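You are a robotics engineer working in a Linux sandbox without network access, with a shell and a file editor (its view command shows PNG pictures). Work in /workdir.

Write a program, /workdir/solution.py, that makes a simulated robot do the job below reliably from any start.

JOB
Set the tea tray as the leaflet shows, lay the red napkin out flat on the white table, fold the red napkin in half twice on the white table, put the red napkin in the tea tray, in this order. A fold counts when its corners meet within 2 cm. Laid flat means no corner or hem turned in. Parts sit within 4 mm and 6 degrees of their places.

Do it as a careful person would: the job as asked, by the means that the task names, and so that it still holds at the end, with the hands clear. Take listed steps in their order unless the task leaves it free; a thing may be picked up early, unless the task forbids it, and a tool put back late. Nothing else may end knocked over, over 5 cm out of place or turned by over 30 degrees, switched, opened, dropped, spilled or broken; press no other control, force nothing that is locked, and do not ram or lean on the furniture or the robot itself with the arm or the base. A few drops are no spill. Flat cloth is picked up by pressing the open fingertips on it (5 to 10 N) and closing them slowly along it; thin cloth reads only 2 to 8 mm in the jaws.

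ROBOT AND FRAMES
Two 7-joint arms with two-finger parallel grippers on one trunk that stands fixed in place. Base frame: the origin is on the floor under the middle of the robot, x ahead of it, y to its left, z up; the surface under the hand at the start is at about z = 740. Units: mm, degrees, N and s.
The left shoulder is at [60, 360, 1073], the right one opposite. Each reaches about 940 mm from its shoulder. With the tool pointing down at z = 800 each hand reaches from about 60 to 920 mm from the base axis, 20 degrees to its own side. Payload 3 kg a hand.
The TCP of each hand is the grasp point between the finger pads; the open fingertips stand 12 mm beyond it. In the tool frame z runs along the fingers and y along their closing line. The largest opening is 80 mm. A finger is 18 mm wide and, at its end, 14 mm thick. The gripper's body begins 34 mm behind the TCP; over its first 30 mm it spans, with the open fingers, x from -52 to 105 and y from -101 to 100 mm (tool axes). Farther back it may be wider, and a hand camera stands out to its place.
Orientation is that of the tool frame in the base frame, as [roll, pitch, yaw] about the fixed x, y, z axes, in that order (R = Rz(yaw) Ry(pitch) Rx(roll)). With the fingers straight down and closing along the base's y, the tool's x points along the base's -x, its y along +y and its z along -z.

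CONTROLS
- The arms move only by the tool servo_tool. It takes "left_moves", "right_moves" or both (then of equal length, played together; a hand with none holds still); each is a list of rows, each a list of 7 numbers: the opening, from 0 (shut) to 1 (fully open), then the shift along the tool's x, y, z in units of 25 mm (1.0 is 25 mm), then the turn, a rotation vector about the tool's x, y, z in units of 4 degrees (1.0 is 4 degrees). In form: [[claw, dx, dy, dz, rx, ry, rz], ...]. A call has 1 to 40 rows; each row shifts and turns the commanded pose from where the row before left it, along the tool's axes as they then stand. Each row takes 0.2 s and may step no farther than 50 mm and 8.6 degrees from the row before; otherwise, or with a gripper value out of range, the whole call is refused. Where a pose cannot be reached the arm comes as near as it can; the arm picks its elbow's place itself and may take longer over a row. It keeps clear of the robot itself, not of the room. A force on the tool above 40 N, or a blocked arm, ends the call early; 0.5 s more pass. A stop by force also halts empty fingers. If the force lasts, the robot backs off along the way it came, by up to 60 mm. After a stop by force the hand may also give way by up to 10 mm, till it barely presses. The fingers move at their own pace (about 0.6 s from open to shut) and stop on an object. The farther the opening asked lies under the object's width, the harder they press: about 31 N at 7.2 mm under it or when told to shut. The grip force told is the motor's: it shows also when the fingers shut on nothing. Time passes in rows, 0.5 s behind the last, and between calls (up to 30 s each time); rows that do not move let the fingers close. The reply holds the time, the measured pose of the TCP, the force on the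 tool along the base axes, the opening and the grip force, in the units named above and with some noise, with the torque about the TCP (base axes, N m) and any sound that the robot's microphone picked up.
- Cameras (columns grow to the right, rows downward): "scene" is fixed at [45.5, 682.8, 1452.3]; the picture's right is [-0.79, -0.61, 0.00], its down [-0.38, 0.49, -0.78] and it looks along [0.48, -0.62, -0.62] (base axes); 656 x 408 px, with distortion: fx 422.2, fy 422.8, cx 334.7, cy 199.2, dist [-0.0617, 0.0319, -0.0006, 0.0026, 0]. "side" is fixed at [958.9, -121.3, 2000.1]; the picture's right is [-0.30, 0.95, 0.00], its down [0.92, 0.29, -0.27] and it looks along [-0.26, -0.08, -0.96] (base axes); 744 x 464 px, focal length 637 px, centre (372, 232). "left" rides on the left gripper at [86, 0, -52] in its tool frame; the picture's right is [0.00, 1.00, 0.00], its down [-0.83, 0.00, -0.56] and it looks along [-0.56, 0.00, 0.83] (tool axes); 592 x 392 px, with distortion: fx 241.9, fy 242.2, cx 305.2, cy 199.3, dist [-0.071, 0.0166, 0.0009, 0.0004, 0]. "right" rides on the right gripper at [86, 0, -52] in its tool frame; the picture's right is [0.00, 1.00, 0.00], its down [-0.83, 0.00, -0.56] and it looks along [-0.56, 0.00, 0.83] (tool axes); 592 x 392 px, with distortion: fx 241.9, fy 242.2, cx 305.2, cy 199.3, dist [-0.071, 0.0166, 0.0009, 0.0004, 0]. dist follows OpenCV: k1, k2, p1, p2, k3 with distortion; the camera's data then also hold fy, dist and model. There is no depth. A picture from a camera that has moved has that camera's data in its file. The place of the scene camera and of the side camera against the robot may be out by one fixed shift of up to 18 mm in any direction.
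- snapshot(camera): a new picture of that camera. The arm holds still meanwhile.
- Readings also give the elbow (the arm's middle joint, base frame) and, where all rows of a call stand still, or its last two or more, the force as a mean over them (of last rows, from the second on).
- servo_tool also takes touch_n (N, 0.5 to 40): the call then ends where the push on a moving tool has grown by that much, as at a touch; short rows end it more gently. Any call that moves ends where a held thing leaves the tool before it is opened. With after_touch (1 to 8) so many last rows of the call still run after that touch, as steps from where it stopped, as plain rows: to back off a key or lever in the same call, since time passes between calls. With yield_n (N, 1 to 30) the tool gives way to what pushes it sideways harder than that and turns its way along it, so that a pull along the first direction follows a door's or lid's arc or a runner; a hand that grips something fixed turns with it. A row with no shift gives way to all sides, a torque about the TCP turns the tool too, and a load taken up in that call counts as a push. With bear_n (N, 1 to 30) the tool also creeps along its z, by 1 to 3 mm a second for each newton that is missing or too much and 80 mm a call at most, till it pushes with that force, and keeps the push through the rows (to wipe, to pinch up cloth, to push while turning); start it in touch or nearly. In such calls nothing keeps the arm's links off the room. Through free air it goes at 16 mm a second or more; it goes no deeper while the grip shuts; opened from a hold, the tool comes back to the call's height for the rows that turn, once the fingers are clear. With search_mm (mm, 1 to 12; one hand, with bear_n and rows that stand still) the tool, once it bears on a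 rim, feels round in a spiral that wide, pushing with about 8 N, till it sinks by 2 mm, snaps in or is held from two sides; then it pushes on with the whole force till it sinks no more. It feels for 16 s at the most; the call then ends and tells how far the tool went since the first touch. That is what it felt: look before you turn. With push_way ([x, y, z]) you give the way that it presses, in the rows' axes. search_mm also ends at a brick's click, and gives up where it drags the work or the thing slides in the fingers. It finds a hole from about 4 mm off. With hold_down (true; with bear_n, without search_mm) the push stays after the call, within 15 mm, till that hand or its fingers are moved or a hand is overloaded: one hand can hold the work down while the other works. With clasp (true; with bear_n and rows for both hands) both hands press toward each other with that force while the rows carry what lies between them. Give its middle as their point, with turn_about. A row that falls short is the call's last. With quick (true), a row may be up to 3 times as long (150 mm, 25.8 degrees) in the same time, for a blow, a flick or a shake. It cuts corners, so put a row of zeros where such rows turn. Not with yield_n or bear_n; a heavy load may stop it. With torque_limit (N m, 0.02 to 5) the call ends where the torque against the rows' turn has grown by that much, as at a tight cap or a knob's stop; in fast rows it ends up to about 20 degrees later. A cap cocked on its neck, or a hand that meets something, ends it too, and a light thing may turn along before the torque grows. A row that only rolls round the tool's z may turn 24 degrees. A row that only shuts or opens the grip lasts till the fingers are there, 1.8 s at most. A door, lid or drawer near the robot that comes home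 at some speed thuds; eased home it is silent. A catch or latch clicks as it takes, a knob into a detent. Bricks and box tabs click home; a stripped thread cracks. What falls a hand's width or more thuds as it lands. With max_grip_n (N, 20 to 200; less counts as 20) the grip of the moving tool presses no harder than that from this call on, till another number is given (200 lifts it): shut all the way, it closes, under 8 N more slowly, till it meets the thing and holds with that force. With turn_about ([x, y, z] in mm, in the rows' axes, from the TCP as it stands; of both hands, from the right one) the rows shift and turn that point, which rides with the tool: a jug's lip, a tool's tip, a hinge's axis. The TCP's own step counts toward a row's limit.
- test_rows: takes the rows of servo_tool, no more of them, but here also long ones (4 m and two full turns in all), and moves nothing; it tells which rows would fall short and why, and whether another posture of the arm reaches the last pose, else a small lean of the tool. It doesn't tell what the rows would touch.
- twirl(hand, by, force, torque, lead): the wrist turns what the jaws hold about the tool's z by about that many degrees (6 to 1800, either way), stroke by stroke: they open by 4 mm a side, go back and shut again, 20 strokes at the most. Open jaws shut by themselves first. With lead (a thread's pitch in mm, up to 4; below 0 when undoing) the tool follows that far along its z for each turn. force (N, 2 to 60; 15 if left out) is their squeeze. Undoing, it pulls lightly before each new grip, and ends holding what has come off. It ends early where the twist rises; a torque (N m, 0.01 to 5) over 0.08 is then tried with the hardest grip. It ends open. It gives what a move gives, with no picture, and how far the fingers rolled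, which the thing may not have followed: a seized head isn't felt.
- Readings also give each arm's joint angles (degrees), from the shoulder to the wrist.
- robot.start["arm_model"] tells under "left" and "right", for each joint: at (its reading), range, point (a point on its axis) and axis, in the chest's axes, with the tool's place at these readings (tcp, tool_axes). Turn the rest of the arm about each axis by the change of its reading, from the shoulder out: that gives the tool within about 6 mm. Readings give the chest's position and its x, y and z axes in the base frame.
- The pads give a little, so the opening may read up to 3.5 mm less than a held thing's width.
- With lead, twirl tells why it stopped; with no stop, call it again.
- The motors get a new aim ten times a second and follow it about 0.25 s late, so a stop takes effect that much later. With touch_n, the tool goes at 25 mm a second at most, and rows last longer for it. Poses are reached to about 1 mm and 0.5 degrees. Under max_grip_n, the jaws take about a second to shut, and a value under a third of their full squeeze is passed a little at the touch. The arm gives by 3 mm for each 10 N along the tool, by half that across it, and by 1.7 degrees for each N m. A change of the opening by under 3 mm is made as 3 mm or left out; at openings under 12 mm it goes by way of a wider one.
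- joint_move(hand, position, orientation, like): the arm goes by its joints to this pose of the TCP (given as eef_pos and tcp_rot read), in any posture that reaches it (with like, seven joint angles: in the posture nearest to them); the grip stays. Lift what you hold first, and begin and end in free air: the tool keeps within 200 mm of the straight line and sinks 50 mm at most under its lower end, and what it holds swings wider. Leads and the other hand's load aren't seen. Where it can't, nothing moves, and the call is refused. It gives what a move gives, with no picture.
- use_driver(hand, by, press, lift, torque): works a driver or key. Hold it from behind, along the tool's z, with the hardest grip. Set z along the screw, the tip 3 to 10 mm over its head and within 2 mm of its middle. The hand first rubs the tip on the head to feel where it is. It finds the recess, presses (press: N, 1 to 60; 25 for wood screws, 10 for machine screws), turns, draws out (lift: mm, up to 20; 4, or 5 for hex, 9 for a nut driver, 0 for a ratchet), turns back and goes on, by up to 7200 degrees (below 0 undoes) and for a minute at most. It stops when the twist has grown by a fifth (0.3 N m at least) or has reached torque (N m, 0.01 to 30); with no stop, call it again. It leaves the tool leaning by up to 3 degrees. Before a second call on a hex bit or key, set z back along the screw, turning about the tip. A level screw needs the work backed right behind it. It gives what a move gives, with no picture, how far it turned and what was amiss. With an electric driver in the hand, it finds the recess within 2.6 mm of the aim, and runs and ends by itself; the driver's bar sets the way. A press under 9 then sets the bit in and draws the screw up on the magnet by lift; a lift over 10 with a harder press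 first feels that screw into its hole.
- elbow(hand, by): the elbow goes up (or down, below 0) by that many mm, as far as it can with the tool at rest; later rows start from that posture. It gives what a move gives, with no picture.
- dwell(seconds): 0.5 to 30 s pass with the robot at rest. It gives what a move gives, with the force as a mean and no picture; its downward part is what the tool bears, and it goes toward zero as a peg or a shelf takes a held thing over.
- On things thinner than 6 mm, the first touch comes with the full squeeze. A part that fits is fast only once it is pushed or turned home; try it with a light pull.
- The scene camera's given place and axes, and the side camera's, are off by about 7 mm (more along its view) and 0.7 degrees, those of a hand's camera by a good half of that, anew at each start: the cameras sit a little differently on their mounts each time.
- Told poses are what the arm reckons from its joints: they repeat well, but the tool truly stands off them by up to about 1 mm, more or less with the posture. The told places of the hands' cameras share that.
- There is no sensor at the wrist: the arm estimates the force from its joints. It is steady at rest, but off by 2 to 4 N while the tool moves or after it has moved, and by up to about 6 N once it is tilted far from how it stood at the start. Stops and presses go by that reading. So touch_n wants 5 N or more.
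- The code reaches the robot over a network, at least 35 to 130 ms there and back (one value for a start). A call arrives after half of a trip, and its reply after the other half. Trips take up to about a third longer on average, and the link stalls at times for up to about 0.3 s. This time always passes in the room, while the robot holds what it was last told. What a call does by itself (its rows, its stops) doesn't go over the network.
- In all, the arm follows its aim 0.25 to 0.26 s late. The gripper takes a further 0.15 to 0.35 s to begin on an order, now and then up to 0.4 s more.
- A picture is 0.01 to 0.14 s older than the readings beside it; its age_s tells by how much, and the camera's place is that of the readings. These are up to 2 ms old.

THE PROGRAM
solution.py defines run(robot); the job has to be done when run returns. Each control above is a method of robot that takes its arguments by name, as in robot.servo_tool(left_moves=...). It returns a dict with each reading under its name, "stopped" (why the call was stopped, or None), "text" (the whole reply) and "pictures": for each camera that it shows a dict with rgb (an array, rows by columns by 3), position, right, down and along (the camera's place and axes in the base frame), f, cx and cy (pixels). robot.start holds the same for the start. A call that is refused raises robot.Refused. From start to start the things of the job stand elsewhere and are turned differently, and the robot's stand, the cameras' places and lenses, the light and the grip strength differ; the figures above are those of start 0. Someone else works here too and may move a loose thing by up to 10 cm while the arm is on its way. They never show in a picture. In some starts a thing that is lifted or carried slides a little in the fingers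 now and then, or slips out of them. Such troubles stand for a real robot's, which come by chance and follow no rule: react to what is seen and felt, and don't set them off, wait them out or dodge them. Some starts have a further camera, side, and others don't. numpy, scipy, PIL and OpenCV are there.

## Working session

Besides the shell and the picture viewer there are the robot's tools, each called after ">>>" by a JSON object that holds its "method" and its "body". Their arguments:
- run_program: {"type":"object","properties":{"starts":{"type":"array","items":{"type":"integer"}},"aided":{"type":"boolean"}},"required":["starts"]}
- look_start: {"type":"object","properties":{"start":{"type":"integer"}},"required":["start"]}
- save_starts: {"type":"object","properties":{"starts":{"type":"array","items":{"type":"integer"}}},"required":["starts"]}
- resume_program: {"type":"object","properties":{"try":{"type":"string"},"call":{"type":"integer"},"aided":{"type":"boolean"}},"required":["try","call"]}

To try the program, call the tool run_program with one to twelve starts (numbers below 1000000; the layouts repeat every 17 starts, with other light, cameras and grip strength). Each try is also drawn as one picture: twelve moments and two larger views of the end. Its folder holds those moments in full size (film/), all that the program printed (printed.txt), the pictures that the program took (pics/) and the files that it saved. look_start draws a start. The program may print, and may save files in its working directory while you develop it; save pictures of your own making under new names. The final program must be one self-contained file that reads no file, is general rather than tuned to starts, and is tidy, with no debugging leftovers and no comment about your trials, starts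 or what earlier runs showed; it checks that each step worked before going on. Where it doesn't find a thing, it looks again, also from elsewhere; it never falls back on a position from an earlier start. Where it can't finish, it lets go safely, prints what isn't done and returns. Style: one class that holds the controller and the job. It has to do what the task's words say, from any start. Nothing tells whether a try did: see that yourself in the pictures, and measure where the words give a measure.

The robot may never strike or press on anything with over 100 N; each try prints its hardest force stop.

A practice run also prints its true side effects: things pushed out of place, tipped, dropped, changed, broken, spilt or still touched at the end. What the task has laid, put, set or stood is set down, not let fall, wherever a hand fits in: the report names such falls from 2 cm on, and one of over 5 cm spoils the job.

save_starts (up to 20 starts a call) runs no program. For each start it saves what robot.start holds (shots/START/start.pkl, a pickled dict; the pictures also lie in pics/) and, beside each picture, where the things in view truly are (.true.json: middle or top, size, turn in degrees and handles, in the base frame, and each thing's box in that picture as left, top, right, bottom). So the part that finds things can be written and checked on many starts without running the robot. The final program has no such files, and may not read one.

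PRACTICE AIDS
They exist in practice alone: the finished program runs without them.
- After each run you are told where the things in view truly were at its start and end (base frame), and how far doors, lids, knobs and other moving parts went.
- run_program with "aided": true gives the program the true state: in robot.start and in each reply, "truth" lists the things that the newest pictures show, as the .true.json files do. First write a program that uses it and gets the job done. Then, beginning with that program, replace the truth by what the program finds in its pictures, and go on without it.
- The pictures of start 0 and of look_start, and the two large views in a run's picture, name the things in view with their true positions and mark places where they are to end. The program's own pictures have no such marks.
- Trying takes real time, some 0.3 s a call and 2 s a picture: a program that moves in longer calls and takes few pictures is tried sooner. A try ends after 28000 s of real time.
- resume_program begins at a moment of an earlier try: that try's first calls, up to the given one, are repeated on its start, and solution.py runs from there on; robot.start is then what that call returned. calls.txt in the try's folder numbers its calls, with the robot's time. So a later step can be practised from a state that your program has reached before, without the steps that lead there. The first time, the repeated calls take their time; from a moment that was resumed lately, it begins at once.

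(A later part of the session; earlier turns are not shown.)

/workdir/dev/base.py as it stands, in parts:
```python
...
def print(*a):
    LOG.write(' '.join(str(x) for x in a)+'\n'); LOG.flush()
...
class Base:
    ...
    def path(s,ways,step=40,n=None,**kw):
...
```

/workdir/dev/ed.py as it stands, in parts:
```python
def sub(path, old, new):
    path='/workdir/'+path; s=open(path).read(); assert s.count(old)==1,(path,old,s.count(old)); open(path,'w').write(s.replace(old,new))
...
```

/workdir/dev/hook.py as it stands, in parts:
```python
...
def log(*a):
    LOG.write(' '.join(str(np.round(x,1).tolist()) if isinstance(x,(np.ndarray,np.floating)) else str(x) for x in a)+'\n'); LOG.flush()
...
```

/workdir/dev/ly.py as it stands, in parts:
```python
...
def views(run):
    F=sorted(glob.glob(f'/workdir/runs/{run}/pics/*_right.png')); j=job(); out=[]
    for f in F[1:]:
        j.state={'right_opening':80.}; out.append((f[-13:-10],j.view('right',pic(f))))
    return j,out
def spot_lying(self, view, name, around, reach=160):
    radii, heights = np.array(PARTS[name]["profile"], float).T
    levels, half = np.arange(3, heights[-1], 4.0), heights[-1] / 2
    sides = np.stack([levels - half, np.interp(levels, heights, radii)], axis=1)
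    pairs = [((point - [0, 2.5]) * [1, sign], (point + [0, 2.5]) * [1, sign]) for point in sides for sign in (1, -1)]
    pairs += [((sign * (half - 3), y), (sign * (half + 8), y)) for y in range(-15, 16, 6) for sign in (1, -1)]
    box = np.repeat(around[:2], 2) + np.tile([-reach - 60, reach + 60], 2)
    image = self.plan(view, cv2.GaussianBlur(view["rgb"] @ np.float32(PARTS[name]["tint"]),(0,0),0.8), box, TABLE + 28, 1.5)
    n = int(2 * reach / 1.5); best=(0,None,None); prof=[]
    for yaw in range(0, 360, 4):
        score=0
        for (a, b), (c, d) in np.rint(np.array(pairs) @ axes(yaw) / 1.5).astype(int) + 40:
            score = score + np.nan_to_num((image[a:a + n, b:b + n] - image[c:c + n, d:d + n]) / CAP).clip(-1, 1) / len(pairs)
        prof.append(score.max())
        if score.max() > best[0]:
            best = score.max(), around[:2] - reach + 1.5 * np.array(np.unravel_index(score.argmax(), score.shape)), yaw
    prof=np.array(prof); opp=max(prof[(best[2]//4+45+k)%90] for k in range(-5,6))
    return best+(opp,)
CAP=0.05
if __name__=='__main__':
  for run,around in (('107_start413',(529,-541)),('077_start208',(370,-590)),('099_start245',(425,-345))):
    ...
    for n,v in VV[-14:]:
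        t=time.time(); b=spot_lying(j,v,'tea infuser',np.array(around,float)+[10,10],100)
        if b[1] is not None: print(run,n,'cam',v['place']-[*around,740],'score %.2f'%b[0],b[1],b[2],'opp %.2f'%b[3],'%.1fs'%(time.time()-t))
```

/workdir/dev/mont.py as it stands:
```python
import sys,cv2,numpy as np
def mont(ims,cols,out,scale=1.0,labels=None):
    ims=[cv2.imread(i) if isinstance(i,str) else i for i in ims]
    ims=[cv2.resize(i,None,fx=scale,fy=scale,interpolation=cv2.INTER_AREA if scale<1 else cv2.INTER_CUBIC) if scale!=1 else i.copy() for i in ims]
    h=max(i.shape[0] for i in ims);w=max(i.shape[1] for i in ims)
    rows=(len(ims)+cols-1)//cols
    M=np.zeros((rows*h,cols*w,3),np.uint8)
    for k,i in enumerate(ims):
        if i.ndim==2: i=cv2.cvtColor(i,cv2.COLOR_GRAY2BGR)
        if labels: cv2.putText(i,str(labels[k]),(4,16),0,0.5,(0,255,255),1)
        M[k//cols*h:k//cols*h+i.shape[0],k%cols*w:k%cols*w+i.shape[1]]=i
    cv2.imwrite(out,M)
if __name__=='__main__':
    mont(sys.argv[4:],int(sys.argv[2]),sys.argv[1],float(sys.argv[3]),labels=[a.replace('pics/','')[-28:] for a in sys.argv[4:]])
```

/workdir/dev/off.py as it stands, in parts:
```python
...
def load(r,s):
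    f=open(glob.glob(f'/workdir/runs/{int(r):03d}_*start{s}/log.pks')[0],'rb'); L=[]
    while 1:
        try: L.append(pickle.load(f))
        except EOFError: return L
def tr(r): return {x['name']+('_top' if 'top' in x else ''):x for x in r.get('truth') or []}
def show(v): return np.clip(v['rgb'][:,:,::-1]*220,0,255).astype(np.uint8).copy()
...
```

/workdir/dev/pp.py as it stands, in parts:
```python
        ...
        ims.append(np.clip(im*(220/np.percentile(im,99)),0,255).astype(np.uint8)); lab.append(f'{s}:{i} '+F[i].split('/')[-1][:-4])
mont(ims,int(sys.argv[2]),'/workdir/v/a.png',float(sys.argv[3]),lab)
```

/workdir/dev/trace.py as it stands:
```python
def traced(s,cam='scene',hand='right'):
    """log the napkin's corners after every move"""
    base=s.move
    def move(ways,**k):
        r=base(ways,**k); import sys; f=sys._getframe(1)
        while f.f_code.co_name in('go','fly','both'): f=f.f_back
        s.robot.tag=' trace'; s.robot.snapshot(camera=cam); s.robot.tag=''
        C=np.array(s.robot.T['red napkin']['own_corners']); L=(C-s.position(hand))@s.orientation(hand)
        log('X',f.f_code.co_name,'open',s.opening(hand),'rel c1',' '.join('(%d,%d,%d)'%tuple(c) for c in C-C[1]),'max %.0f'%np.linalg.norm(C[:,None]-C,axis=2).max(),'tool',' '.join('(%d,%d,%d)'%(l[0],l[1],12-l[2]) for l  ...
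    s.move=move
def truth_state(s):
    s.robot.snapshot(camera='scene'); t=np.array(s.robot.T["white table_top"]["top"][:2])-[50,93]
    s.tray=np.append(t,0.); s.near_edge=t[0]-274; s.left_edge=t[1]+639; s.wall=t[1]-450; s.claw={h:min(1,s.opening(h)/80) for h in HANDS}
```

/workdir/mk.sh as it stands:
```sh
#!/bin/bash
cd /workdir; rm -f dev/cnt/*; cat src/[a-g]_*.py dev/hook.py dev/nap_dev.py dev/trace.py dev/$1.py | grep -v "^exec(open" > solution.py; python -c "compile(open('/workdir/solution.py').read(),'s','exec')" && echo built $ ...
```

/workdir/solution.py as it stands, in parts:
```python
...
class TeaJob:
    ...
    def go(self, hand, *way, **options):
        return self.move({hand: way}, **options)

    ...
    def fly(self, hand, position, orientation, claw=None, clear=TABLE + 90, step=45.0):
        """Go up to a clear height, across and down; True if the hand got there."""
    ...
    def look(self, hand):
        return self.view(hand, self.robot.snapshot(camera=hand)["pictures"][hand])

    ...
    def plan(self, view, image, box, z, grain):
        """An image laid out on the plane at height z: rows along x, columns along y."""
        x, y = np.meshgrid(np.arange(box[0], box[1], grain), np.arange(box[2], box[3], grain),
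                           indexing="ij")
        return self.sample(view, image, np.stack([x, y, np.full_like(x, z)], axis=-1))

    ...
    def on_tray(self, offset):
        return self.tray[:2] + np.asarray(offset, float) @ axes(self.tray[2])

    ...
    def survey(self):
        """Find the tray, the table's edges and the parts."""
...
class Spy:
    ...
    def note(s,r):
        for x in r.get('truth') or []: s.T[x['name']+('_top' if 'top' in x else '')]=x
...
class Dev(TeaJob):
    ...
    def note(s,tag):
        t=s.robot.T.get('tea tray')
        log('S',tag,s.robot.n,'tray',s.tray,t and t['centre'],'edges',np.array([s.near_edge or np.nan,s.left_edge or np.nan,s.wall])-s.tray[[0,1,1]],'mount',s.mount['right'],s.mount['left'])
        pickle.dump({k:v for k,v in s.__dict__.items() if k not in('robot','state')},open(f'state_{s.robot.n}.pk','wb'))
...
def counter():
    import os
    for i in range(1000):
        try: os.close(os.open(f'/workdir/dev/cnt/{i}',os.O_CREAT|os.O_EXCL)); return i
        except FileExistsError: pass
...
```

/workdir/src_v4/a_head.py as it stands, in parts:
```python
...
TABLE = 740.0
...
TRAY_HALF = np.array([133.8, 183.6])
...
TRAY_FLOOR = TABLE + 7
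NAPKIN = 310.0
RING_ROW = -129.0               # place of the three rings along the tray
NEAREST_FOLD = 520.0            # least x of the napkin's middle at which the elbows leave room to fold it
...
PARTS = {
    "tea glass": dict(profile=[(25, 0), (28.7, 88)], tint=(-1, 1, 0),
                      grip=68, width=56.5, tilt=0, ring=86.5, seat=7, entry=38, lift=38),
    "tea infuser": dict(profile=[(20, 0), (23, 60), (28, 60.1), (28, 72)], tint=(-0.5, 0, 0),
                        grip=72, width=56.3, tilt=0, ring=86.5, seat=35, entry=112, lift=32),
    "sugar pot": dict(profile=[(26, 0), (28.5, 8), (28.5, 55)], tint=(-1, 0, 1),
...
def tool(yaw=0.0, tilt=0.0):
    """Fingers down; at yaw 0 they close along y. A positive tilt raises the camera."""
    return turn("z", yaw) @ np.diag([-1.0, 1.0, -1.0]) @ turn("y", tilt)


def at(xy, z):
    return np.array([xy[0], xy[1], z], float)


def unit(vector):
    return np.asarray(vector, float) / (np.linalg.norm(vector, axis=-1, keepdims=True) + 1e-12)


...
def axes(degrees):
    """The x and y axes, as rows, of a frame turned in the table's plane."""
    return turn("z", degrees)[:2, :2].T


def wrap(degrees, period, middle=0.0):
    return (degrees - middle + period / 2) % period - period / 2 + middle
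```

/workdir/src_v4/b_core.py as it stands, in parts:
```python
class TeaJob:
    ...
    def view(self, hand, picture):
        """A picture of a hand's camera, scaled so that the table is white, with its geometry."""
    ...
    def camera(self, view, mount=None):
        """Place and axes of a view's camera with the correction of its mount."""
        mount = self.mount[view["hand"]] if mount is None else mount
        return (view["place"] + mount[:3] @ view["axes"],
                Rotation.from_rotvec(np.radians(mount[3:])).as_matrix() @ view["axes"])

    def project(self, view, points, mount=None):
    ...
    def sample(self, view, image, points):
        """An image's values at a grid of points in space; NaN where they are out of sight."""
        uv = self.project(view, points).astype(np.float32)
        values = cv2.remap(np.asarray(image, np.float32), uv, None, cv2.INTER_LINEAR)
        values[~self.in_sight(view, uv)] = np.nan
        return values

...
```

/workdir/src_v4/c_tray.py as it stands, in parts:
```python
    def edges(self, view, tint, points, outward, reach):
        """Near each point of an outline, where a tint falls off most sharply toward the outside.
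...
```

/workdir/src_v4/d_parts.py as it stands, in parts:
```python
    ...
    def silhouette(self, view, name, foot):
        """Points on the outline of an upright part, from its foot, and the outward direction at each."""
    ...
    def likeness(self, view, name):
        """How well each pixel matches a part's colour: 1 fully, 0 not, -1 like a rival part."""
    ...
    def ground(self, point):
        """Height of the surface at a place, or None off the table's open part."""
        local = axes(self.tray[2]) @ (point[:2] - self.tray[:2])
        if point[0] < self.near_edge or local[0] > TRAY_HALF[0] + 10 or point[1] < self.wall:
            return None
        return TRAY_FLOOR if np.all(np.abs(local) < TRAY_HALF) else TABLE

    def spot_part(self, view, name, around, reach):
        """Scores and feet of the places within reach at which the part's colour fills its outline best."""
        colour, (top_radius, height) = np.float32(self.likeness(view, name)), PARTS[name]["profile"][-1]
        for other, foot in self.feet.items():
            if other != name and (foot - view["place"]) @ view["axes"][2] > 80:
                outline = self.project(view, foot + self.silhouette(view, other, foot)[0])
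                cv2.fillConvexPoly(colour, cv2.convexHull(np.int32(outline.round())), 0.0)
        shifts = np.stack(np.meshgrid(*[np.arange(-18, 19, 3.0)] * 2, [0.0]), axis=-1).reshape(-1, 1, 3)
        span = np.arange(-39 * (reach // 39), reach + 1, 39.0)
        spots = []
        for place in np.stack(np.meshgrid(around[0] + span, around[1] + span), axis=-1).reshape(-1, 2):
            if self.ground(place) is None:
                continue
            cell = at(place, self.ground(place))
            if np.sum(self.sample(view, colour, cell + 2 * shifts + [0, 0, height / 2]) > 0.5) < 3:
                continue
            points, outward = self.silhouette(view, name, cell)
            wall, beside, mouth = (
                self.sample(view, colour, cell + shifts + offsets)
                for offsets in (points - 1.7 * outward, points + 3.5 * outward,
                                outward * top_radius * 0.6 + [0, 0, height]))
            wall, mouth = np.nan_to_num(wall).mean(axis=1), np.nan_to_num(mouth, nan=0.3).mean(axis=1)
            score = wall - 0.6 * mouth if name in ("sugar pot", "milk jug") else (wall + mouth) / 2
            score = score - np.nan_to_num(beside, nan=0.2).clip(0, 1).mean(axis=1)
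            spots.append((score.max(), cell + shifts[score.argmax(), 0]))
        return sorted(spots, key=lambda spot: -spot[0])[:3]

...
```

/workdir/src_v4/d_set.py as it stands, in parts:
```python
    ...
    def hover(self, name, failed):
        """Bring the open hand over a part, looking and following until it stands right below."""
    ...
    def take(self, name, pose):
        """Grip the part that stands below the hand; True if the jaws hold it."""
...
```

```bash
cd /workdir/dev; sed -i 's/best=(0,None,None); prof/best=(-1,None,0); prof/' ly.py; python3 ly.py
```

```text
107_start413 020 cam [ 82.4  50.2 357.2] score 0.68 [ 590.5 -436. ] 176 opp 0.66 0.2s
107_start413 023 cam [-150.4  493.1  185.3] score 0.00 [ 439. -631.] 0 opp 0.00 0.3s
107_start413 031 cam [125.3 245.7 155.8] score 0.17 [ 637. -442.] 344 opp 0.15 0.2s
107_start413 036 cam [145.7 151.5 211.3] score 0.15 [ 637. -436.] 24 opp 0.15 0.2s
107_start413 039 cam [-124.1   38.4  168.2] score 0.62 [ 446.5 -514. ] 264 opp 0.61 0.2s
107_start413 041 cam [-172.8  -30.6  168.3] score 0.60 [ 500.5 -566.5] 312 opp 0.59 0.2s
107_start413 053 cam [-173.5  -31.3  168.7] score 0.71 [ 497.5 -557.5] 260 opp 0.62 0.2s
107_start413 055 cam [-47.7 140.7 316.5] score 0.73 [ 541.  -560.5] 72 opp 0.62 0.2s
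107_start413 058 cam [-49.3 400.3 316.7] score 0.54 [ 526.  -506.5] 264 opp 0.50 0.2s
107_start413 060 cam [-108.4   19.5  317.5] score 0.78 [ 511. -547.] 92 opp 0.77 0.2s
107_start413 063 cam [-106.6  281.5  316.9] score 0.69 [ 511. -547.] 256 opp 0.68 0.2s
107_start413 065 cam [-49.4 540.2 317.6] score 0.17 [ 593.5 -434.5] 348 opp 0.16 0.2s
107_start413 068 cam [ 80.7 150.7 318.4] score 0.78 [ 535.  -560.5] 256 opp 0.77 0.2s
107_start413 070 cam [ 82.4 380.8 318.6] score 0.47 [ 560.5 -457. ] 64 opp 0.44 0.2s
077_start208 070 cam [-47.3 279.9 316.8] score 0.75 [ 365.5 -603.5] 260 opp 0.60 0.2s
077_start208 073 cam [-85.  -38.7 168.4] score 0.88 [ 368.5 -596. ] 260 opp 0.77 0.2s
077_start208 075 cam [ 10.5 139.8 317.3] score 0.65 [ 377.5 -606.5] 72 opp 0.63 0.2s
077_start208 078 cam [ 11.8 399.  318. ] score 0.67 [ 478.  -567.5] 288 opp 0.61 0.2s
077_start208 080 cam [-50.3  19.4 315. ] score 0.77 [ 367.  -603.5] 260 opp 0.65 0.2s
077_start208 083 cam [-48.3 278.8 318.6] score 0.79 [ 365.5 -608. ] 264 opp 0.63 0.2s
077_start208 085 cam [-52.8  78.6 168.2] score 0.72 [ 365.5 -608. ] 264 opp 0.65 0.2s
077_start208 088 cam [ 12.1 139.9 317.7] score 0.66 [ 377.5 -608. ] 72 opp 0.65 0.2s
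077_start208 090 cam [  9.7 399.6 317.3] score 0.65 [ 478.  -567.5] 288 opp 0.59 0.2s
077_start208 093 cam [-48.8  17.9 318. ] score 0.76 [ 367.  -603.5] 260 opp 0.62 0.2s
077_start208 095 cam [-46.7 279.9 317.6] score 0.77 [ 365.5 -608. ] 264 opp 0.63 0.2s
077_start208 098 cam [ 11.4 538.8 318.4] score 0.12 [ 478. -482.] 196 opp 0.10 0.2s
077_start208 100 cam [141.3 148.  317.8] score 0.57 [ 391. -587.] 284 opp 0.56 0.2s
077_start208 103 cam [142.3 379.6 317.1] score 0.42 [ 478. -578.] 36 opp 0.41 0.2s
099_start245 048 cam [-89.5 -67.1 168.3] score 0.78 [ 392. -354.] 292 opp 0.75 0.2s
099_start245 050 cam [-94.8  96.2 317.5] score 0.65 [ 404. -294.] 64 opp 0.63 0.2s
099_start245 053 cam [-94.  355.1 316.8] score 0.79 [ 390.5 -325.5] 292 opp 0.77 0.2s
099_start245 055 cam [-111.1  123.1  176.1] score 0.77 [ 396.5 -318. ] 356 opp 0.77 0.2s
099_start245 058 cam [-94.3  95.7 317.1] score 0.68 [ 404. -294.] 64 opp 0.65 0.2s
099_start245 060 cam [-94.  355.9 316.3] score 0.81 [ 390.5 -328.5] 296 opp 0.78 0.2s
099_start245 063 cam [-79.7 153.8 175.7] score 0.82 [ 393.5 -318. ] 304 opp 0.81 0.2s
099_start245 065 cam [-93.   96.4 317. ] score 0.66 [ 402.5 -294. ] 64 opp 0.62 0.2s
099_start245 068 cam [-95.1 356.7 318.1] score 0.80 [ 393.5 -324. ] 272 opp 0.74 0.2s
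099_start245 070 cam [-153.5  -25.1  316.3] score 0.78 [ 392. -354.] 296 opp 0.76 0.2s
099_start245 073 cam [-153.4  235.9  317.6] score 0.70 [ 377.  -322.5] 4 opp 0.64 0.2s
099_start245 075 cam [-93.4 495.1 316.2] score 0.41 [ 404. -237.] 288 opp 0.32 0.2s
099_start245 078 cam [ 37.4 105.7 318.6] score 0.66 [ 413. -246.] 272 opp 0.64 0.2s
099_start245 080 cam [ 36.5 336.9 316.7] score 0.77 [ 390.5 -319.5] 52 opp 0.69 0.2s
```

```bash
cd /workdir; cat > dev/ly2.py <<'EOF'
from ly import *
def lying_outline(self, view, name, place):
    radii, heights = np.array(PARTS[name]["profile"], float).T
    half, sight = heights[-1] / 2, None
    axis = unit(at(axes(place[2])[0], (radii[-1] - radii[0]) / heights[-1]))
    middle = at(place, TABLE + (radii[0] + radii[-1]) / 2)
    sight = self.camera(view)[0] - middle
    aside = unit(np.cross(axis, sight))
    outline = []
    for sign, radius in ((-1, radii[0]), (1, radii[-1])):
        bulge = np.cross(aside, axis) * np.sign(half - sign * axis @ sight)
        outline += [(axis * (level - half) + sign * aside * np.interp(level, heights, radii), sign * aside)
                    for level in np.arange(2, 2 * half, 3.0)]
        outline += [(sign * half * axis + radius * (share * aside + np.sqrt(1 - share ** 2) * bulge), sign * axis)
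                    for share in np.linspace(-0.7, 0.7, 10)]
    points, outward = np.swapaxes(outline, 0, 1)
    return middle + points, outward
def fit_lying(self, view, name, place):
    for reach in (12, 6, 3, 2):
        pixels, across, sharpness = self.edges(view, PARTS[name]["tint"], *lying_outline(self,view, name, place), reach)
        weight = np.clip(sharpness / 0.03, 0, 1)
        def misses(values):
            uv = self.project(view, lying_outline(self,view, name, values)[0])
            return np.sum((uv - pixels) * across, axis=1) * weight
        place = least_squares(misses, place, loss="cauchy", f_scale=reach / 4).x
    return np.mean((np.abs(misses(place)) < weight) & (weight > 0.3)), place
def draw(j,v,name,place):
    im=show(v); uv=j.project(v,lying_outline(j,v,name,place)[0]); c=uv.mean(0).astype(int)
    im=cv2.resize(cv2.copyMakeBorder(im,80,80,80,80,0)[c[1]+10:c[1]+150,c[0]+10:c[0]+150],None,fx=2,fy=2)
    for p in uv: cv2.circle(im,tuple(((p-c+70.5)*2).astype(int)),1,(0,0,255),-1)
    return im
if __name__=='__main__':
  ims=[];lab=[]
  for run,around,sel in (('107_start413',(510,-548),'036 039 041 053 055 060 063'),('077_start208',(366,-604),'073 080 083 085 088'),('099_start245',(395,-335),'048 055 063 065 070 068')):
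    j,VV=views(run)
    for n,v in VV:
        if n not in sel: continue
        t=time.time(); R_=sorted([fit_lying(j,v,'tea infuser',np.array([*around,y],float)+[6,-6,0]) for y in range(0,360,30)],key=lambda r:-r[0])
        b=R_[0]; o=[r for r in R_ if abs(wrap(r[1][2]-b[1][2],360))>30][0]
        print(run,n,'cam',v['place']-[*around,740],'share %.2f'%b[0],b[1],'other %.2f'%o[0],o[1],'%.1fs'%(time.time()-t))
        try: ims.append(draw(j,v,'tea infuser',b[1])); lab.append(run[-3:]+' '+n+' %.2f'%b[0])
        except Exception: pass
  mont(ims,6,'/workdir/v/a.png',0.8,lab)
EOF
cd dev; python3 ly2.py
```

```text
107_start413 036 cam [164.7 158.5 211.3] share 0.00 [ 516. -554.    0.] other 0.00 [ 516. -554.   60.] 0.2s
107_start413 039 cam [-105.1   45.4  168.2] share 0.03 [ 508.1 -555.2  209.1] other 0.01 [ 513.9 -555.1   30.8] 0.6s
107_start413 041 cam [-153.8  -23.6  168.3] share 0.15 [ 503.6 -561.9  -24.1] other 0.13 [ 502.7 -558.5   94.1] 0.9s
107_start413 053 cam [-154.5  -24.3  168.7] share 0.57 [ 515.  -547.5  254.5] other 0.47 [ 515.6 -546.    77.1] 0.9s
107_start413 055 cam [-28.7 147.7 316.5] share 0.40 [ 510.2 -553.6  255.7] other 0.38 [ 522.  -546.3   81.4] 1.0s
107_start413 060 cam [-89.4  26.5 317.5] share 0.53 [ 512.9 -541.5   89.4] other 0.37 [ 512.4 -543.2  256.6] 0.9s
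107_start413 063 cam [-87.6 288.5 316.9] share 0.43 [ 518.6 -538.1   74.2] other 0.38 [ 524.2 -564.1  120.1] 1.0s
077_start208 073 cam [-81.  -24.7 168.4] share 0.35 [ 369.3 -599.8  268.7] other 0.31 [ 374.4 -615.2    0.8] 1.0s
077_start208 080 cam [-46.3  33.4 315. ] share 0.68 [ 366.4 -604.8  260. ] other 0.41 [ 366.4 -599.8   90.2] 1.0s
077_start208 083 cam [-44.3 292.8 318.6] share 0.51 [ 366.3 -594.4  260.9] other 0.44 [ 365.8 -606.6   77.4] 0.9s
077_start208 085 cam [-48.8  92.6 168.2] share 0.43 [ 365.4 -609.7  260.9] other 0.40 [ 377.4 -610.3   80.8] 1.0s
077_start208 088 cam [ 16.1 153.9 317.7] share 0.44 [ 376.9 -601.7   76.3] other 0.32 [ 372.  -615.1  256. ] 0.9s
099_start245 048 cam [-59.5 -77.1 168.3] share 0.44 [ 403.4 -337.8  103.2] other 0.29 [ 401.7 -346.4  205.8] 0.9s
099_start245 055 cam [-81.1 113.1 176.1] share 0.28 [ 408.5 -344.1  116.6] other 0.25 [ 405.1 -340.3  302.4] 1.0s
099_start245 063 cam [-49.7 143.8 175.7] share 0.35 [ 404.9 -342.6  298. ] other 0.29 [ 411.  -344.3  118.5] 1.1s
099_start245 065 cam [-63.   86.4 317. ] share 0.46 [ 397.5 -349.6  107.2] other 0.41 [ 396.  -344.7  277.6] 0.8s
099_start245 068 cam [-65.1 346.7 318.1] share 0.47 [ 400.  -355.8  107.6] other 0.41 [ 401.  -323.5    4.1] 0.9s
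099_start245 070 cam [-123.5  -35.1  316.3] share 0.51 [ 397.6 -350.1  273.5] other 0.37 [ 393.5 -348.9   99.8] 0.9s
```

View /workdir/v/a.png

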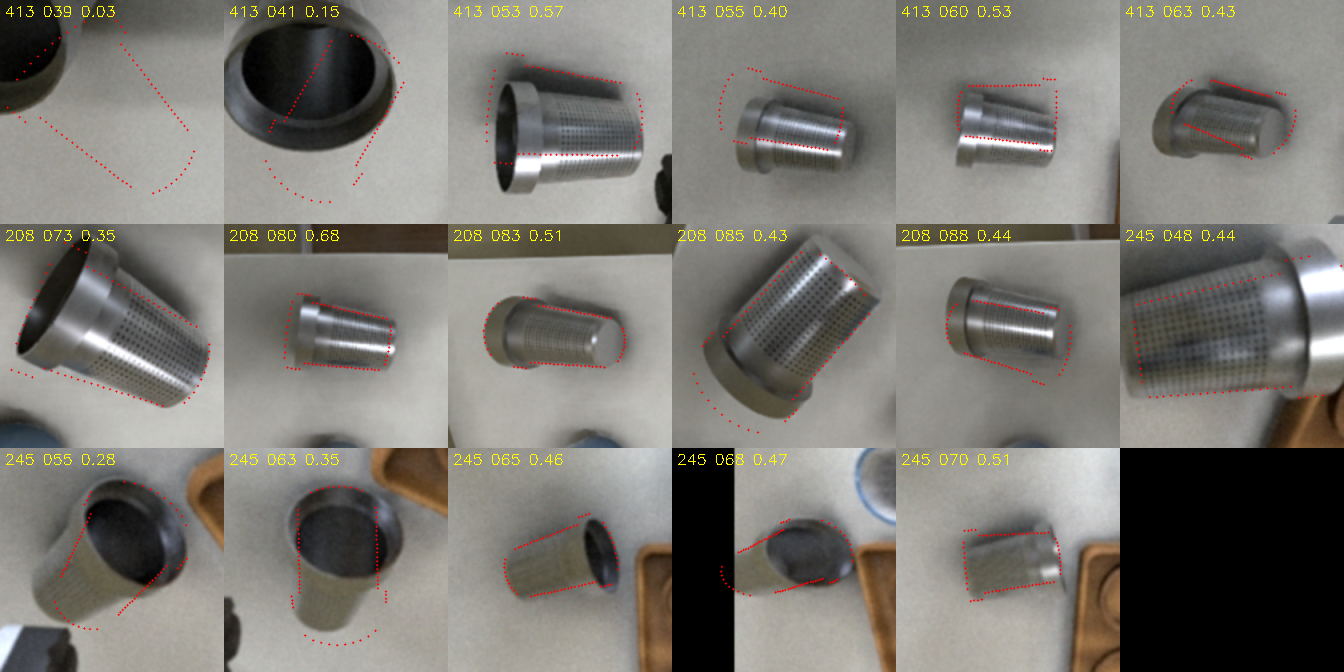

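```bash
cd /workdir; cat > dev/ly3.py <<'EOF'
from ly2 import *
def spot(self, view, name, around, reach, step, yaws):
    image = np.log(cv2.GaussianBlur(view["rgb"], (0, 0), 0.7) + 0.1)
    span = np.arange(-reach, reach + 0.1, step)
    shifts = np.stack(np.meshgrid(span, span, [0.0]), axis=-1).reshape(-1, 1, 3)
    out=[]
    for yaw in yaws:
        points, outward = lying_outline(self, view, name, np.append(around, yaw))
        a, b, c, d = (self.sample(view, image, points + shifts + k * outward) for k in KS)
        edge = np.abs(a - b).max(axis=2) - W*np.abs(c - d).max(axis=2)
        score = np.nan_to_num(edge / CAP2).clip(-1, 1).mean(axis=1)
        out.append((score.max(), np.append(around + shifts[score.argmax(), 0, :2], yaw)))
    return sorted(out,key=lambda r:-r[0])
KS=(-1.5,1.5,3,6); CAP2=0.08; W=1.5
if __name__=='__main__':
  ims=[];lab=[]
  for run,around,sel in (('107_start413',(510,-548),'039 041 053 055 060 063 068'),('077_start208',(366,-604),'073 080 083 085 088'),('099_start245',(395,-335),'048 055 063 065 070 068')):
    j,VV=views(run)
    for n,v in VV:
        if n not in sel: continue
        t=time.time(); R_=spot(j,v,'tea infuser',np.array(around,float),24,2,range(0,360,6))
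        b=R_[0]; o=[r for r in R_ if abs(wrap(r[1][2]-b[1][2],360))>30][0]
        print(run,n,'cam',v['place']-[*around,740],'share %.2f'%b[0],b[1],'other %.2f'%o[0],o[1],'%.1fs'%(time.time()-t))
        try: ims.append(draw(j,v,'tea infuser',b[1])); lab.append(run[-3:]+' '+n+' %.2f'%b[0])
        except Exception: pass
  mont(ims,6,'/workdir/v/a.png',0.8,lab)
EOF
cd dev; python3 ly3.py
```

```text
107_start413 039 cam [-105.1   45.4  168.2] share 0.26 [ 490. -536.   90.] other 0.15 [ 500. -560.  138.] 1.1s
107_start413 041 cam [-153.8  -23.6  168.3] share 0.38 [ 500. -568.  102.] other 0.28 [ 486. -558.    6.] 1.2s
107_start413 053 cam [-154.5  -24.3  168.7] share 0.50 [ 520. -534.  264.] other 0.45 [ 516. -546.   78.] 1.1s
107_start413 055 cam [-28.7 147.7 316.5] share 0.59 [ 530. -546.  258.] other 0.44 [ 520. -534.   90.] 1.1s
107_start413 060 cam [-89.4  26.5 317.5] share 0.63 [ 522. -542.  258.] other 0.42 [ 524. -526.   84.] 1.0s
107_start413 063 cam [-87.6 288.5 316.9] share 0.67 [ 532. -534.  258.] other 0.41 [ 530. -542.   78.] 1.0s
107_start413 068 cam [ 99.7 157.7 318.4] share 0.41 [ 512. -558.   90.] other 0.38 [ 532. -532.  258.] 1.1s
077_start208 073 cam [-81.  -24.7 168.4] share 0.63 [ 354. -602.  264.] other 0.42 [ 354. -588.   96.] 1.0s
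077_start208 080 cam [-46.3  33.4 315. ] share 0.74 [ 368. -598.  258.] other 0.36 [ 354. -594.   90.] 1.0s
077_start208 083 cam [-44.3 292.8 318.6] share 0.64 [ 368. -582.  258.] other 0.42 [ 366. -594.   84.] 1.0s
077_start208 085 cam [-48.8  92.6 168.2] share 0.59 [ 366. -596.  258.] other 0.36 [ 352. -590.   96.] 1.0s
077_start208 088 cam [ 16.1 153.9 317.7] share 0.40 [ 356. -586.   84.] other 0.37 [ 388. -610.  264.] 1.0s
099_start245 048 cam [-59.5 -77.1 168.3] share 0.49 [ 401. -351.  288.] other 0.34 [ 397. -357.  102.] 1.0s
099_start245 055 cam [-81.1 113.1 176.1] share 0.45 [ 385. -321.  180.] other 0.37 [ 397. -317.   18.] 1.0s
099_start245 063 cam [-49.7 143.8 175.7] share 0.41 [ 411. -359.  102.] other 0.37 [ 391. -319.  144.] 1.0s
099_start245 065 cam [-63.   86.4 317. ] share 0.43 [ 399. -349.  108.] other 0.29 [ 399. -345.  294.] 1.0s
099_start245 068 cam [-65.1 346.7 318.1] share 0.31 [ 383. -329.  150.] other 0.31 [ 397. -327.   72.] 1.1s
099_start245 070 cam [-123.5  -35.1  316.3] share 0.42 [ 401. -347.  288.] other 0.39 [ 401. -347.  108.] 1.0s
```

View /workdir/v/a.png

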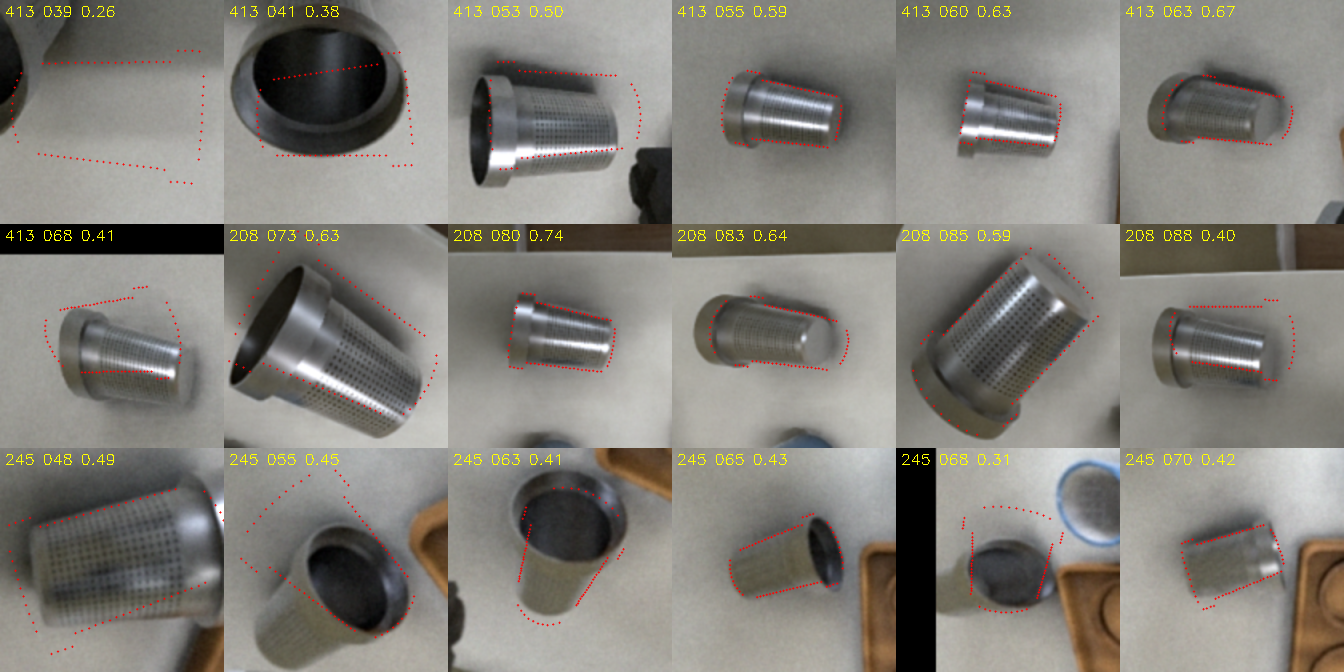

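```bash
cd /workdir; sed -n 1,200p dev/nap_dev.py | cut -c1-200 | head -90; python3 - <<'EOF'
import sys; sys.path.insert(0,'/workdir/dev')
from off import *
L=load(99,245)
for x in L[-3:]:
    print(tr(x[2]).get('tea infuser'))
EOF
```

```text
import json
class Dev(TeaJob):
    def aided(s): return bool(s.robot.T)
    def see_napkin(s,hand,around,yaw=0.0):
        n=super().see_napkin(hand,around,yaw); s.short(n); return n
    def in_reach(s,hand,way):
        r=super().in_reach(hand,way)
        if not r: log('R',s.robot.test_rows(**{hand + "_moves": s.rows(hand, way, [2] * len(way))})['text'][:400].replace('\n',' '))
        return r
    def first_fold(s,n,least):
        s.G=0; super().first_fold(n,least); s.G=1
    def tent(s):
        s.robot.tag=' tent'; s.robot.snapshot(camera='left'); s.robot.snapshot(camera='right'); s.robot.tag=''
    def rel(s,hand,tag):
        s.robot.tag=' '+tag; s.robot.snapshot(camera=hand); s.robot.tag=''
        if s.aided():
            C=np.array(s.robot.T['red napkin']['own_corners']); L=(C-s.position(hand))@s.orientation(hand)
            log('T',tag,hand,'open',s.opening(hand),'lean %.0f'%np.degrees(np.arcsin(s.orientation(hand)[0,2])),' '.join('(%d,%d,%d)'%(l[0],l[1],12-l[2]) for l in L if np.linalg.norm(l)<130))
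    def has_cloth(s,h,least=0.8):
        r=super().has_cloth(h,least); x=''
        if getattr(s,'G',1): s.rel(h,'scooped')
        log('H',h,s.opening(h),x,'' if r else 'EMPTY'); return r
    def short(s,n):
        x=''
        if 'red napkin' in s.robot.T:
            t=s.robot.T['red napkin']; C=np.array(t['own_corners']); x=str(C[1,:2].astype(int))+' '.join('(%d,%d,%d)'%tuple(c) for c in (C-[*C[1,:2],740]))+f" top {t['top_z']} max {np.linalg.norm(C[:,
        log('N',f"c{np.round(n['centre']-s.tray[:2])} yaw {n['yaw']} size {n['size'].round()} gap {n['gaps'].max():.0f} |",x)
    def tf(s,name):
        t=s.robot.T.get(name); return np.array(t['centre'][:2]+[t['foot_top_z'][0]],float) if t else np.full(3,np.nan)
    def hover(s,name,f):
        p=super().hover(name,f); log('P hover',name,s.feet[name],'err',s.feet[name]-s.tf(name),p,'clear %.0f'%s.clearance(name,s.feet[name]+[0,0,PARTS[name]['grip']],tool(*p))); return p
    def take(s,name,p):
        r=super().take(name,p)
        if not r: log('P TAKE FAILED',name)
        return r
    def carry(s,name,*a):
        r=super().carry(name,*a)
        if not r: log('P CARRY FAILED',name)
        return r
    def set_aside(s,name,t): log('P ASIDE',name); return super().set_aside(name,t)
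    def second_fold(s,hand,strip,least):
        s.hems=[]; s.goal=np.zeros(2); s.keep(); r=super().second_fold(hand,strip,least); s.keep(); log('F2 drawn %.1f depth %.1f n %d'%(s.hems[0]-s.hems[-1],s.hems[0],0),'goal',s.goal,'ends',s.end_of
    def far_hem(s,*a):
        r=super().far_hem(*a); s.hems.append(r); return r
    def let_down(s,hand,tip,*a):
        s.goal=tip[:2]; return super().let_down(hand,tip,*a)
    def keep(s):
        if s.aided(): log('C',np.array(s.robot.T['red napkin']['own_corners'],int).tolist())
    def search_part(s,name): log('P SEARCH',name); return super().search_part(name)
    def lower(s,name,foot):
        r=super().lower(name,foot)
        if r>4.5: log('P HIGH',name,'%.1f'%r)
        return r
    def settle(s,name,high):
        n=s.robot.n; r=super().settle(name,high); t=s.robot.T.get('tea tray')
        log('P sits',name,r,'high %.1f'%high,'RETAKEN'*(s.robot.n>n+1),'off',s.off_ring.get(PARTS[name]['ring']),*(('true',s.tf(name)-[t['centre'][0]+PARTS[name]['ring'],t['centre'][1]-129,740+PARTS[n
    def note(s,tag):
        t=s.robot.T.get('tea tray')
        log('S',tag,s.robot.n,'tray',s.tray,t and t['centre'],'edges',np.array([s.near_edge or np.nan,s.left_edge or np.nan,s.wall])-s.tray[[0,1,1]],'mount',s.mount['right'],s.mount['left'])
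        pickle.dump({k:v for k,v in s.__dict__.items() if k not in('robot','state')},open(f'state_{s.robot.n}.pk','wb'))
    def restore(s,*paths):
        s.robot.snapshot(camera='scene'); t=np.array(s.robot.T["white table_top"]["top"][:2])-[50,93]
        D=min((pickle.load(open('/workdir/runs/'+p+'.pk','rb')) for p in paths),key=lambda d:np.linalg.norm(d['tray'][:2]-t))
        s.__dict__.update(D); s.claw={h:min(1,s.opening(h)/80) for h in HANDS}
    def auto(s,run,tag):
        import glob
        s.robot.snapshot(camera='scene'); here=np.array([s.position(h) for h in HANDS]); best=None
        t=np.array(s.robot.T["white table_top"]["top"][:2])-[50,93]; clock=s.robot.start['clock']
        for d in glob.glob(f'/workdir/runs/{run:03d}_*'):
            for l in open(d+'/log.txt'):
                if l.startswith('S '+tag):
                    k=int(l.split(' tray')[0].split()[-1]); D=pickle.load(open(f'{d}/state_{k}.pk','rb'))
                    e=np.linalg.norm(D['tray'][:2]-t)+abs(json.load(open(glob.glob(d+'/pics/*scene.json')[0]))['f']-s.fx())*100
                    if best is None or e<best[0]: best=(e,D,d)
        s.__dict__.update(best[1]); s.claw={h:min(1,s.opening(h)/80) for h in HANDS}; log('S restored',best[2][-8:],best[0])
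    def fx(s): return s.robot.pics[0][2]['pictures']['scene']['f']
    def now(s,tag,cam='scene'):
        s.robot.snapshot(camera=cam); t=s.robot.T['red napkin']; C=np.array(t['own_corners']); log('C',tag,C.astype(int).tolist(),t['top_z'],'max %.0f'%np.linalg.norm(C[:,None]-C,axis=2).max()); retur
def counter():
    import os
    for i in range(1000):
        try: os.close(os.open(f'/workdir/dev/cnt/{i}',os.O_CREAT|os.O_EXCL)); return i
        except FileExistsError: pass
{'name': 'tea infuser', 'centre': [404.0, -351.0, 765.0], 'size': [56.0, 56.0, 72.0], 'yaw': -167.0, 'tilt': 82, 'foot_top_z': [724.0, 807.0]}
{'name': 'tea infuser', 'centre': [404.0, -351.0, 765.0], 'size': [56.0, 56.0, 72.0], 'yaw': -167.0, 'tilt': 82, 'foot_top_z': [724.0, 807.0]}
{'name': 'tea infuser', 'centre': [404.0, -351.0, 765.0], 'size': [56.0, 56.0, 72.0], 'yaw': -167.0, 'tilt': 82, 'foot_top_z': [724.0, 807.0]}
```

```bash
cd /workdir; cat dev/ed.py; cat > /tmp/ed1.py <<'EOF'
import sys; sys.path.insert(0,'/workdir/dev')
from ed import *
P='/workdir/src/d_parts.py'; S='/workdir/src/d_set.py'
sub(P,'''    def spot_part(self, view, name, around, reach):
        """Scores and feet of the places within reach at which the part's colour fills its outline best."""
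        colour, (top_radius, height) = np.float32(self.likeness(view, name)), PARTS[name]["profile"][-1]
        for other, foot in self.feet.items():
            if other != name and (foot - view["place"]) @ view["axes"][2] > 80:
                outline = self.project(view, foot + self.silhouette(view, other, foot)[0])
                cv2.fillConvexPoly(colour, cv2.convexHull(np.int32(outline.round())), 0.0)
''','''    def own_colour(self, view, name):
        """The likeness to a part with the other parts blanked out."""
        colour = np.float32(self.likeness(view, name))
        for other, foot in self.feet.items():
            if other != name and (foot - view["place"]) @ view["axes"][2] > 80:
                outline = self.project(view, foot + self.silhouette(view, other, foot)[0])
                cv2.fillConvexPoly(colour, cv2.convexHull(np.int32(outline.round())), 0.0)
        return colour

    def spot_part(self, view, name, around, reach):
        """Scores and feet of the places within reach at which the part's colour fills its outline best."""
        colour, (top_radius, height) = self.own_colour(view, name), PARTS[name]["profile"][-1]
''')
open(P,'a').write('''
    def spot_patch(self, view, name, around):
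        """Middle of the strongest patch of a part's colour and size on the table near a place."""
        box = (max(around[0] - 200, self.near_edge + 15), around[0] + 200,
               max(around[1] - 200, self.wall + 15), around[1] + 200)
        colour = np.nan_to_num(self.plan(view, self.own_colour(view, name), box, LYING, 3.0))
        patch = cv2.GaussianBlur(colour, (0, 0), 6) - cv2.GaussianBlur(colour, (0, 0), 16)
        return np.array(np.unravel_index(patch.argmax(), patch.shape)) * 3.0 + box[::2]

    def lying_outline(self, view, name, middle, yaw):
        """Points on the outline of a part that lies with its mouth toward yaw, and the outward directions."""
        radii, heights = np.array(PARTS[name]["profile"], float).T
        half, axis = heights[-1] / 2, unit(at(axes(yaw)[0], (radii[-1] - radii[0]) / heights[-1]))
        sight = self.camera(view)[0] - middle
        aside, outline = unit(np.cross(axis, sight)), []
        for sign, radius in ((-1, radii[0]), (1, radii[-1])):
            bulge = np.cross(aside, axis) * np.sign(half - sign * axis @ sight)
            outline += [((level - half) * axis + sign * np.interp(level, heights, radii) * aside, sign * aside)
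                        for level in np.arange(2, 2 * half, 4.0)]
            outline += [(sign * half * axis + radius * (np.sin(a) * aside + np.cos(a) * bulge), sign * axis)
                        for a in np.linspace(-0.8, 0.8, 10)]
        points, outward = np.swapaxes(outline, 0, 1)
        return middle + points, outward

    def fit_lying(self, views, name, around):
        """Score, middle and yaw of the lying outline near a place that has sharp edges in all views."""
        best = (-1.0, at(around, self.ground(around) or TABLE) + [0, 0, LYING - TABLE], 0.0)
        images = [np.log(cv2.GaussianBlur(view["rgb"], (0, 0), 0.7) + 0.1) for view in views]
        for step, spins in ((2.5, range(0, 360, 10)), (0.7, range(-8, 9, 2))):
            shifts = np.stack(np.meshgrid(*[np.arange(-13, 14) * step] * 2, [0.0]), axis=-1).reshape(-1, 1, 3)
            middle, yaws = best[1], best[2] + np.array(spins)
            for yaw in yaws:
                score = 0
                for view, image in zip(views, images):
                    points, outward = self.lying_outline(view, name, middle, yaw)
                    a, b, c, d = (self.sample(view, image, points + shifts + k * outward)
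                                  for k in (-1.5, 1.5, 3, 6))
                    sharp = np.abs(a - b).max(axis=2) - 1.5 * np.abs(c - d).max(axis=2)
                    score = score + np.nan_to_num(sharp / 0.08).clip(-1, 1).mean(axis=1) / len(views)
                if score.max() > best[0]:
                    best = (score.max(), middle + shifts[score.argmax(), 0], yaw)
        return best
''')
sub('/workdir/src/a_head.py','''NAPKIN = 310.0
''','''LYING = TABLE + 25              # height of the middle of a part that lies on its side
NAPKIN = 310.0
''')
EOF
python3 /tmp/ed1.py; cat > dev/e53.py <<'EOF'
def run(robot):
    s=Dev(Spy(robot)); name='tea infuser'; k=counter(); rng=np.random.default_rng(k+10)
    s.survey(); s.note('survey')
    yaw,tilt=s.hover(name,[]); s.take(name,tool(yaw,tilt))
    def spot():
        while 1:
            p=s.on_tray([rng.uniform(-200,60),rng.uniform(-350,120)]); l=np.abs(p-s.tray[:2])-TRAY_HALF
            if abs(l.max())>55 and not(l.max()<0 and p[1]-s.tray[1]<-50) and all(np.linalg.norm(p-f[:2])>135 for o,f in s.feet.items() if o!=name): return p
    p=spot(); y=rng.uniform(-100,100); t=rng.choice([-35,40]); g=s.ground(p)
    s.fly('right',at(p,g+74),tool(y,t+tilt),clear=TABLE+190); s.go('right',(None,None,1.0),least=2,rest=2); s.go('right',(at(p,TABLE+170),None,None)); s.held=None
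    s.state=s.robot.dwell(seconds=2)
    for r in range(4):
        s.robot.tag=' over'; s.fly('right',at(p+[40,0],TABLE+240),tool(0,20),1.0,clear=TABLE+150); v=s.look('right')
        q=s.spot_patch(v,name,p); T=s.robot.T[name]; c=np.array(T['centre'][:2]); s.robot.tag=' three'; VV=[]
        for y in (-100,0,100):
            s.fly('right',at(c+rng.uniform(-10,10,2),TABLE+150),tool(y,0),1.0,clear=TABLE+150); VV.append(s.look('right'))
        s.robot.tag=''; b=s.fit_lying(VV,name,c+rng.uniform(-15,15,2)); T=s.robot.T[name]; c=np.array(T['centre'][:2])
        print(r,'tilt',T['tilt'],'at',(c-s.tray[:2]).round(),'patch err',(q-c).round(),'score %.2f'%b[0],'err',(b[1][:2]-c).round(1),b[2])
        if r==3 or T['tilt']<60: break
        y=wrap(b[2],180); g=s.ground(c) or TABLE
        s.fly('right',at(c,g+90),tool(y),1.0,clear=TABLE+150); s.go('right',(at(c,g+27),None,None),step=6,touch_n=8); s.go('right',(None,None,0.0),rest=1)
        p=spot(); s.fly('right',at(p,s.ground(p)+30),tool(rng.uniform(-110,110)),clear=TABLE+140,step=25); s.go('right',(at(p,s.ground(p)+22),None,None),step=4,touch_n=6); s.go('right',(None,None,1.0),least=4,rest=2); s.go('right',(at(p,TABLE+170),None,None))
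EOF
./mk.sh e53; grep -c "def fit_lying" solution.py
```

```text
def sub(path, old, new):
    path='/workdir/'+path; s=open(path).read(); assert s.count(old)==1,(path,old,s.count(old)); open(path,'w').write(s.replace(old,new))
def between(path, a, b, new):
    path='/workdir/'+path; s=open(path).read(); i=s.index(a); j=s.index(b,i) if b else len(s); open(path,'w').write(s[:i]+new+s[j:])
built e53
0Traceback (most recent call last):
  File "/tmp/ed1.py", line 4, in <module>
    sub(P,'''    def spot_part(self, view, name, around, reach):
    ~~~^^^^^^^^^^^^^^^^^^^^^^^^^^^^^^^^^^^^^^^^^^^^^^^^^^^^^^^^^
            """Scores and feet of the places within reach at which the part's colour fills its outline best."""
            ^^^^^^^^^^^^^^^^^^^^^^^^^^^^^^^^^^^^^^^^^^^^^^^^^^^^^^^^^^^^^^^^^^^^^^^^^^^^^^^^^^^^^^^^^^^^^^^^^^^
    ...<16 lines>...
            colour, (top_radius, height) = self.own_colour(view, name), PARTS[name]["profile"][-1]
            ^^^^^^^^^^^^^^^^^^^^^^^^^^^^^^^^^^^^^^^^^^^^^^^^^^^^^^^^^^^^^^^^^^^^^^^^^^^^^^^^^^^^^^
    ''')
    ^^^^
  File "/workdir/dev/ed.py", line 2, in sub
    path='/workdir/'+path; s=open(path).read(); assert s.count(old)==1,(path,old,s.count(old)); open(path,'w').write(s.replace(old,new))
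                             ~~~~^^^^^^
FileNotFoundError: [Errno 2] No such file or directory: '/workdir//workdir/src/d_parts.py'
```

```bash
cd /workdir; sed -i "s#'/workdir/src/#'src/#g; s#open(P,'a')#open('/workdir/'+P,'a')#" /tmp/ed1.py; python3 /tmp/ed1.py; ./mk.sh e53; grep -c "def fit_lying\|^LYING\|def own_colour" solution.py
```

```text
built e53
3
```

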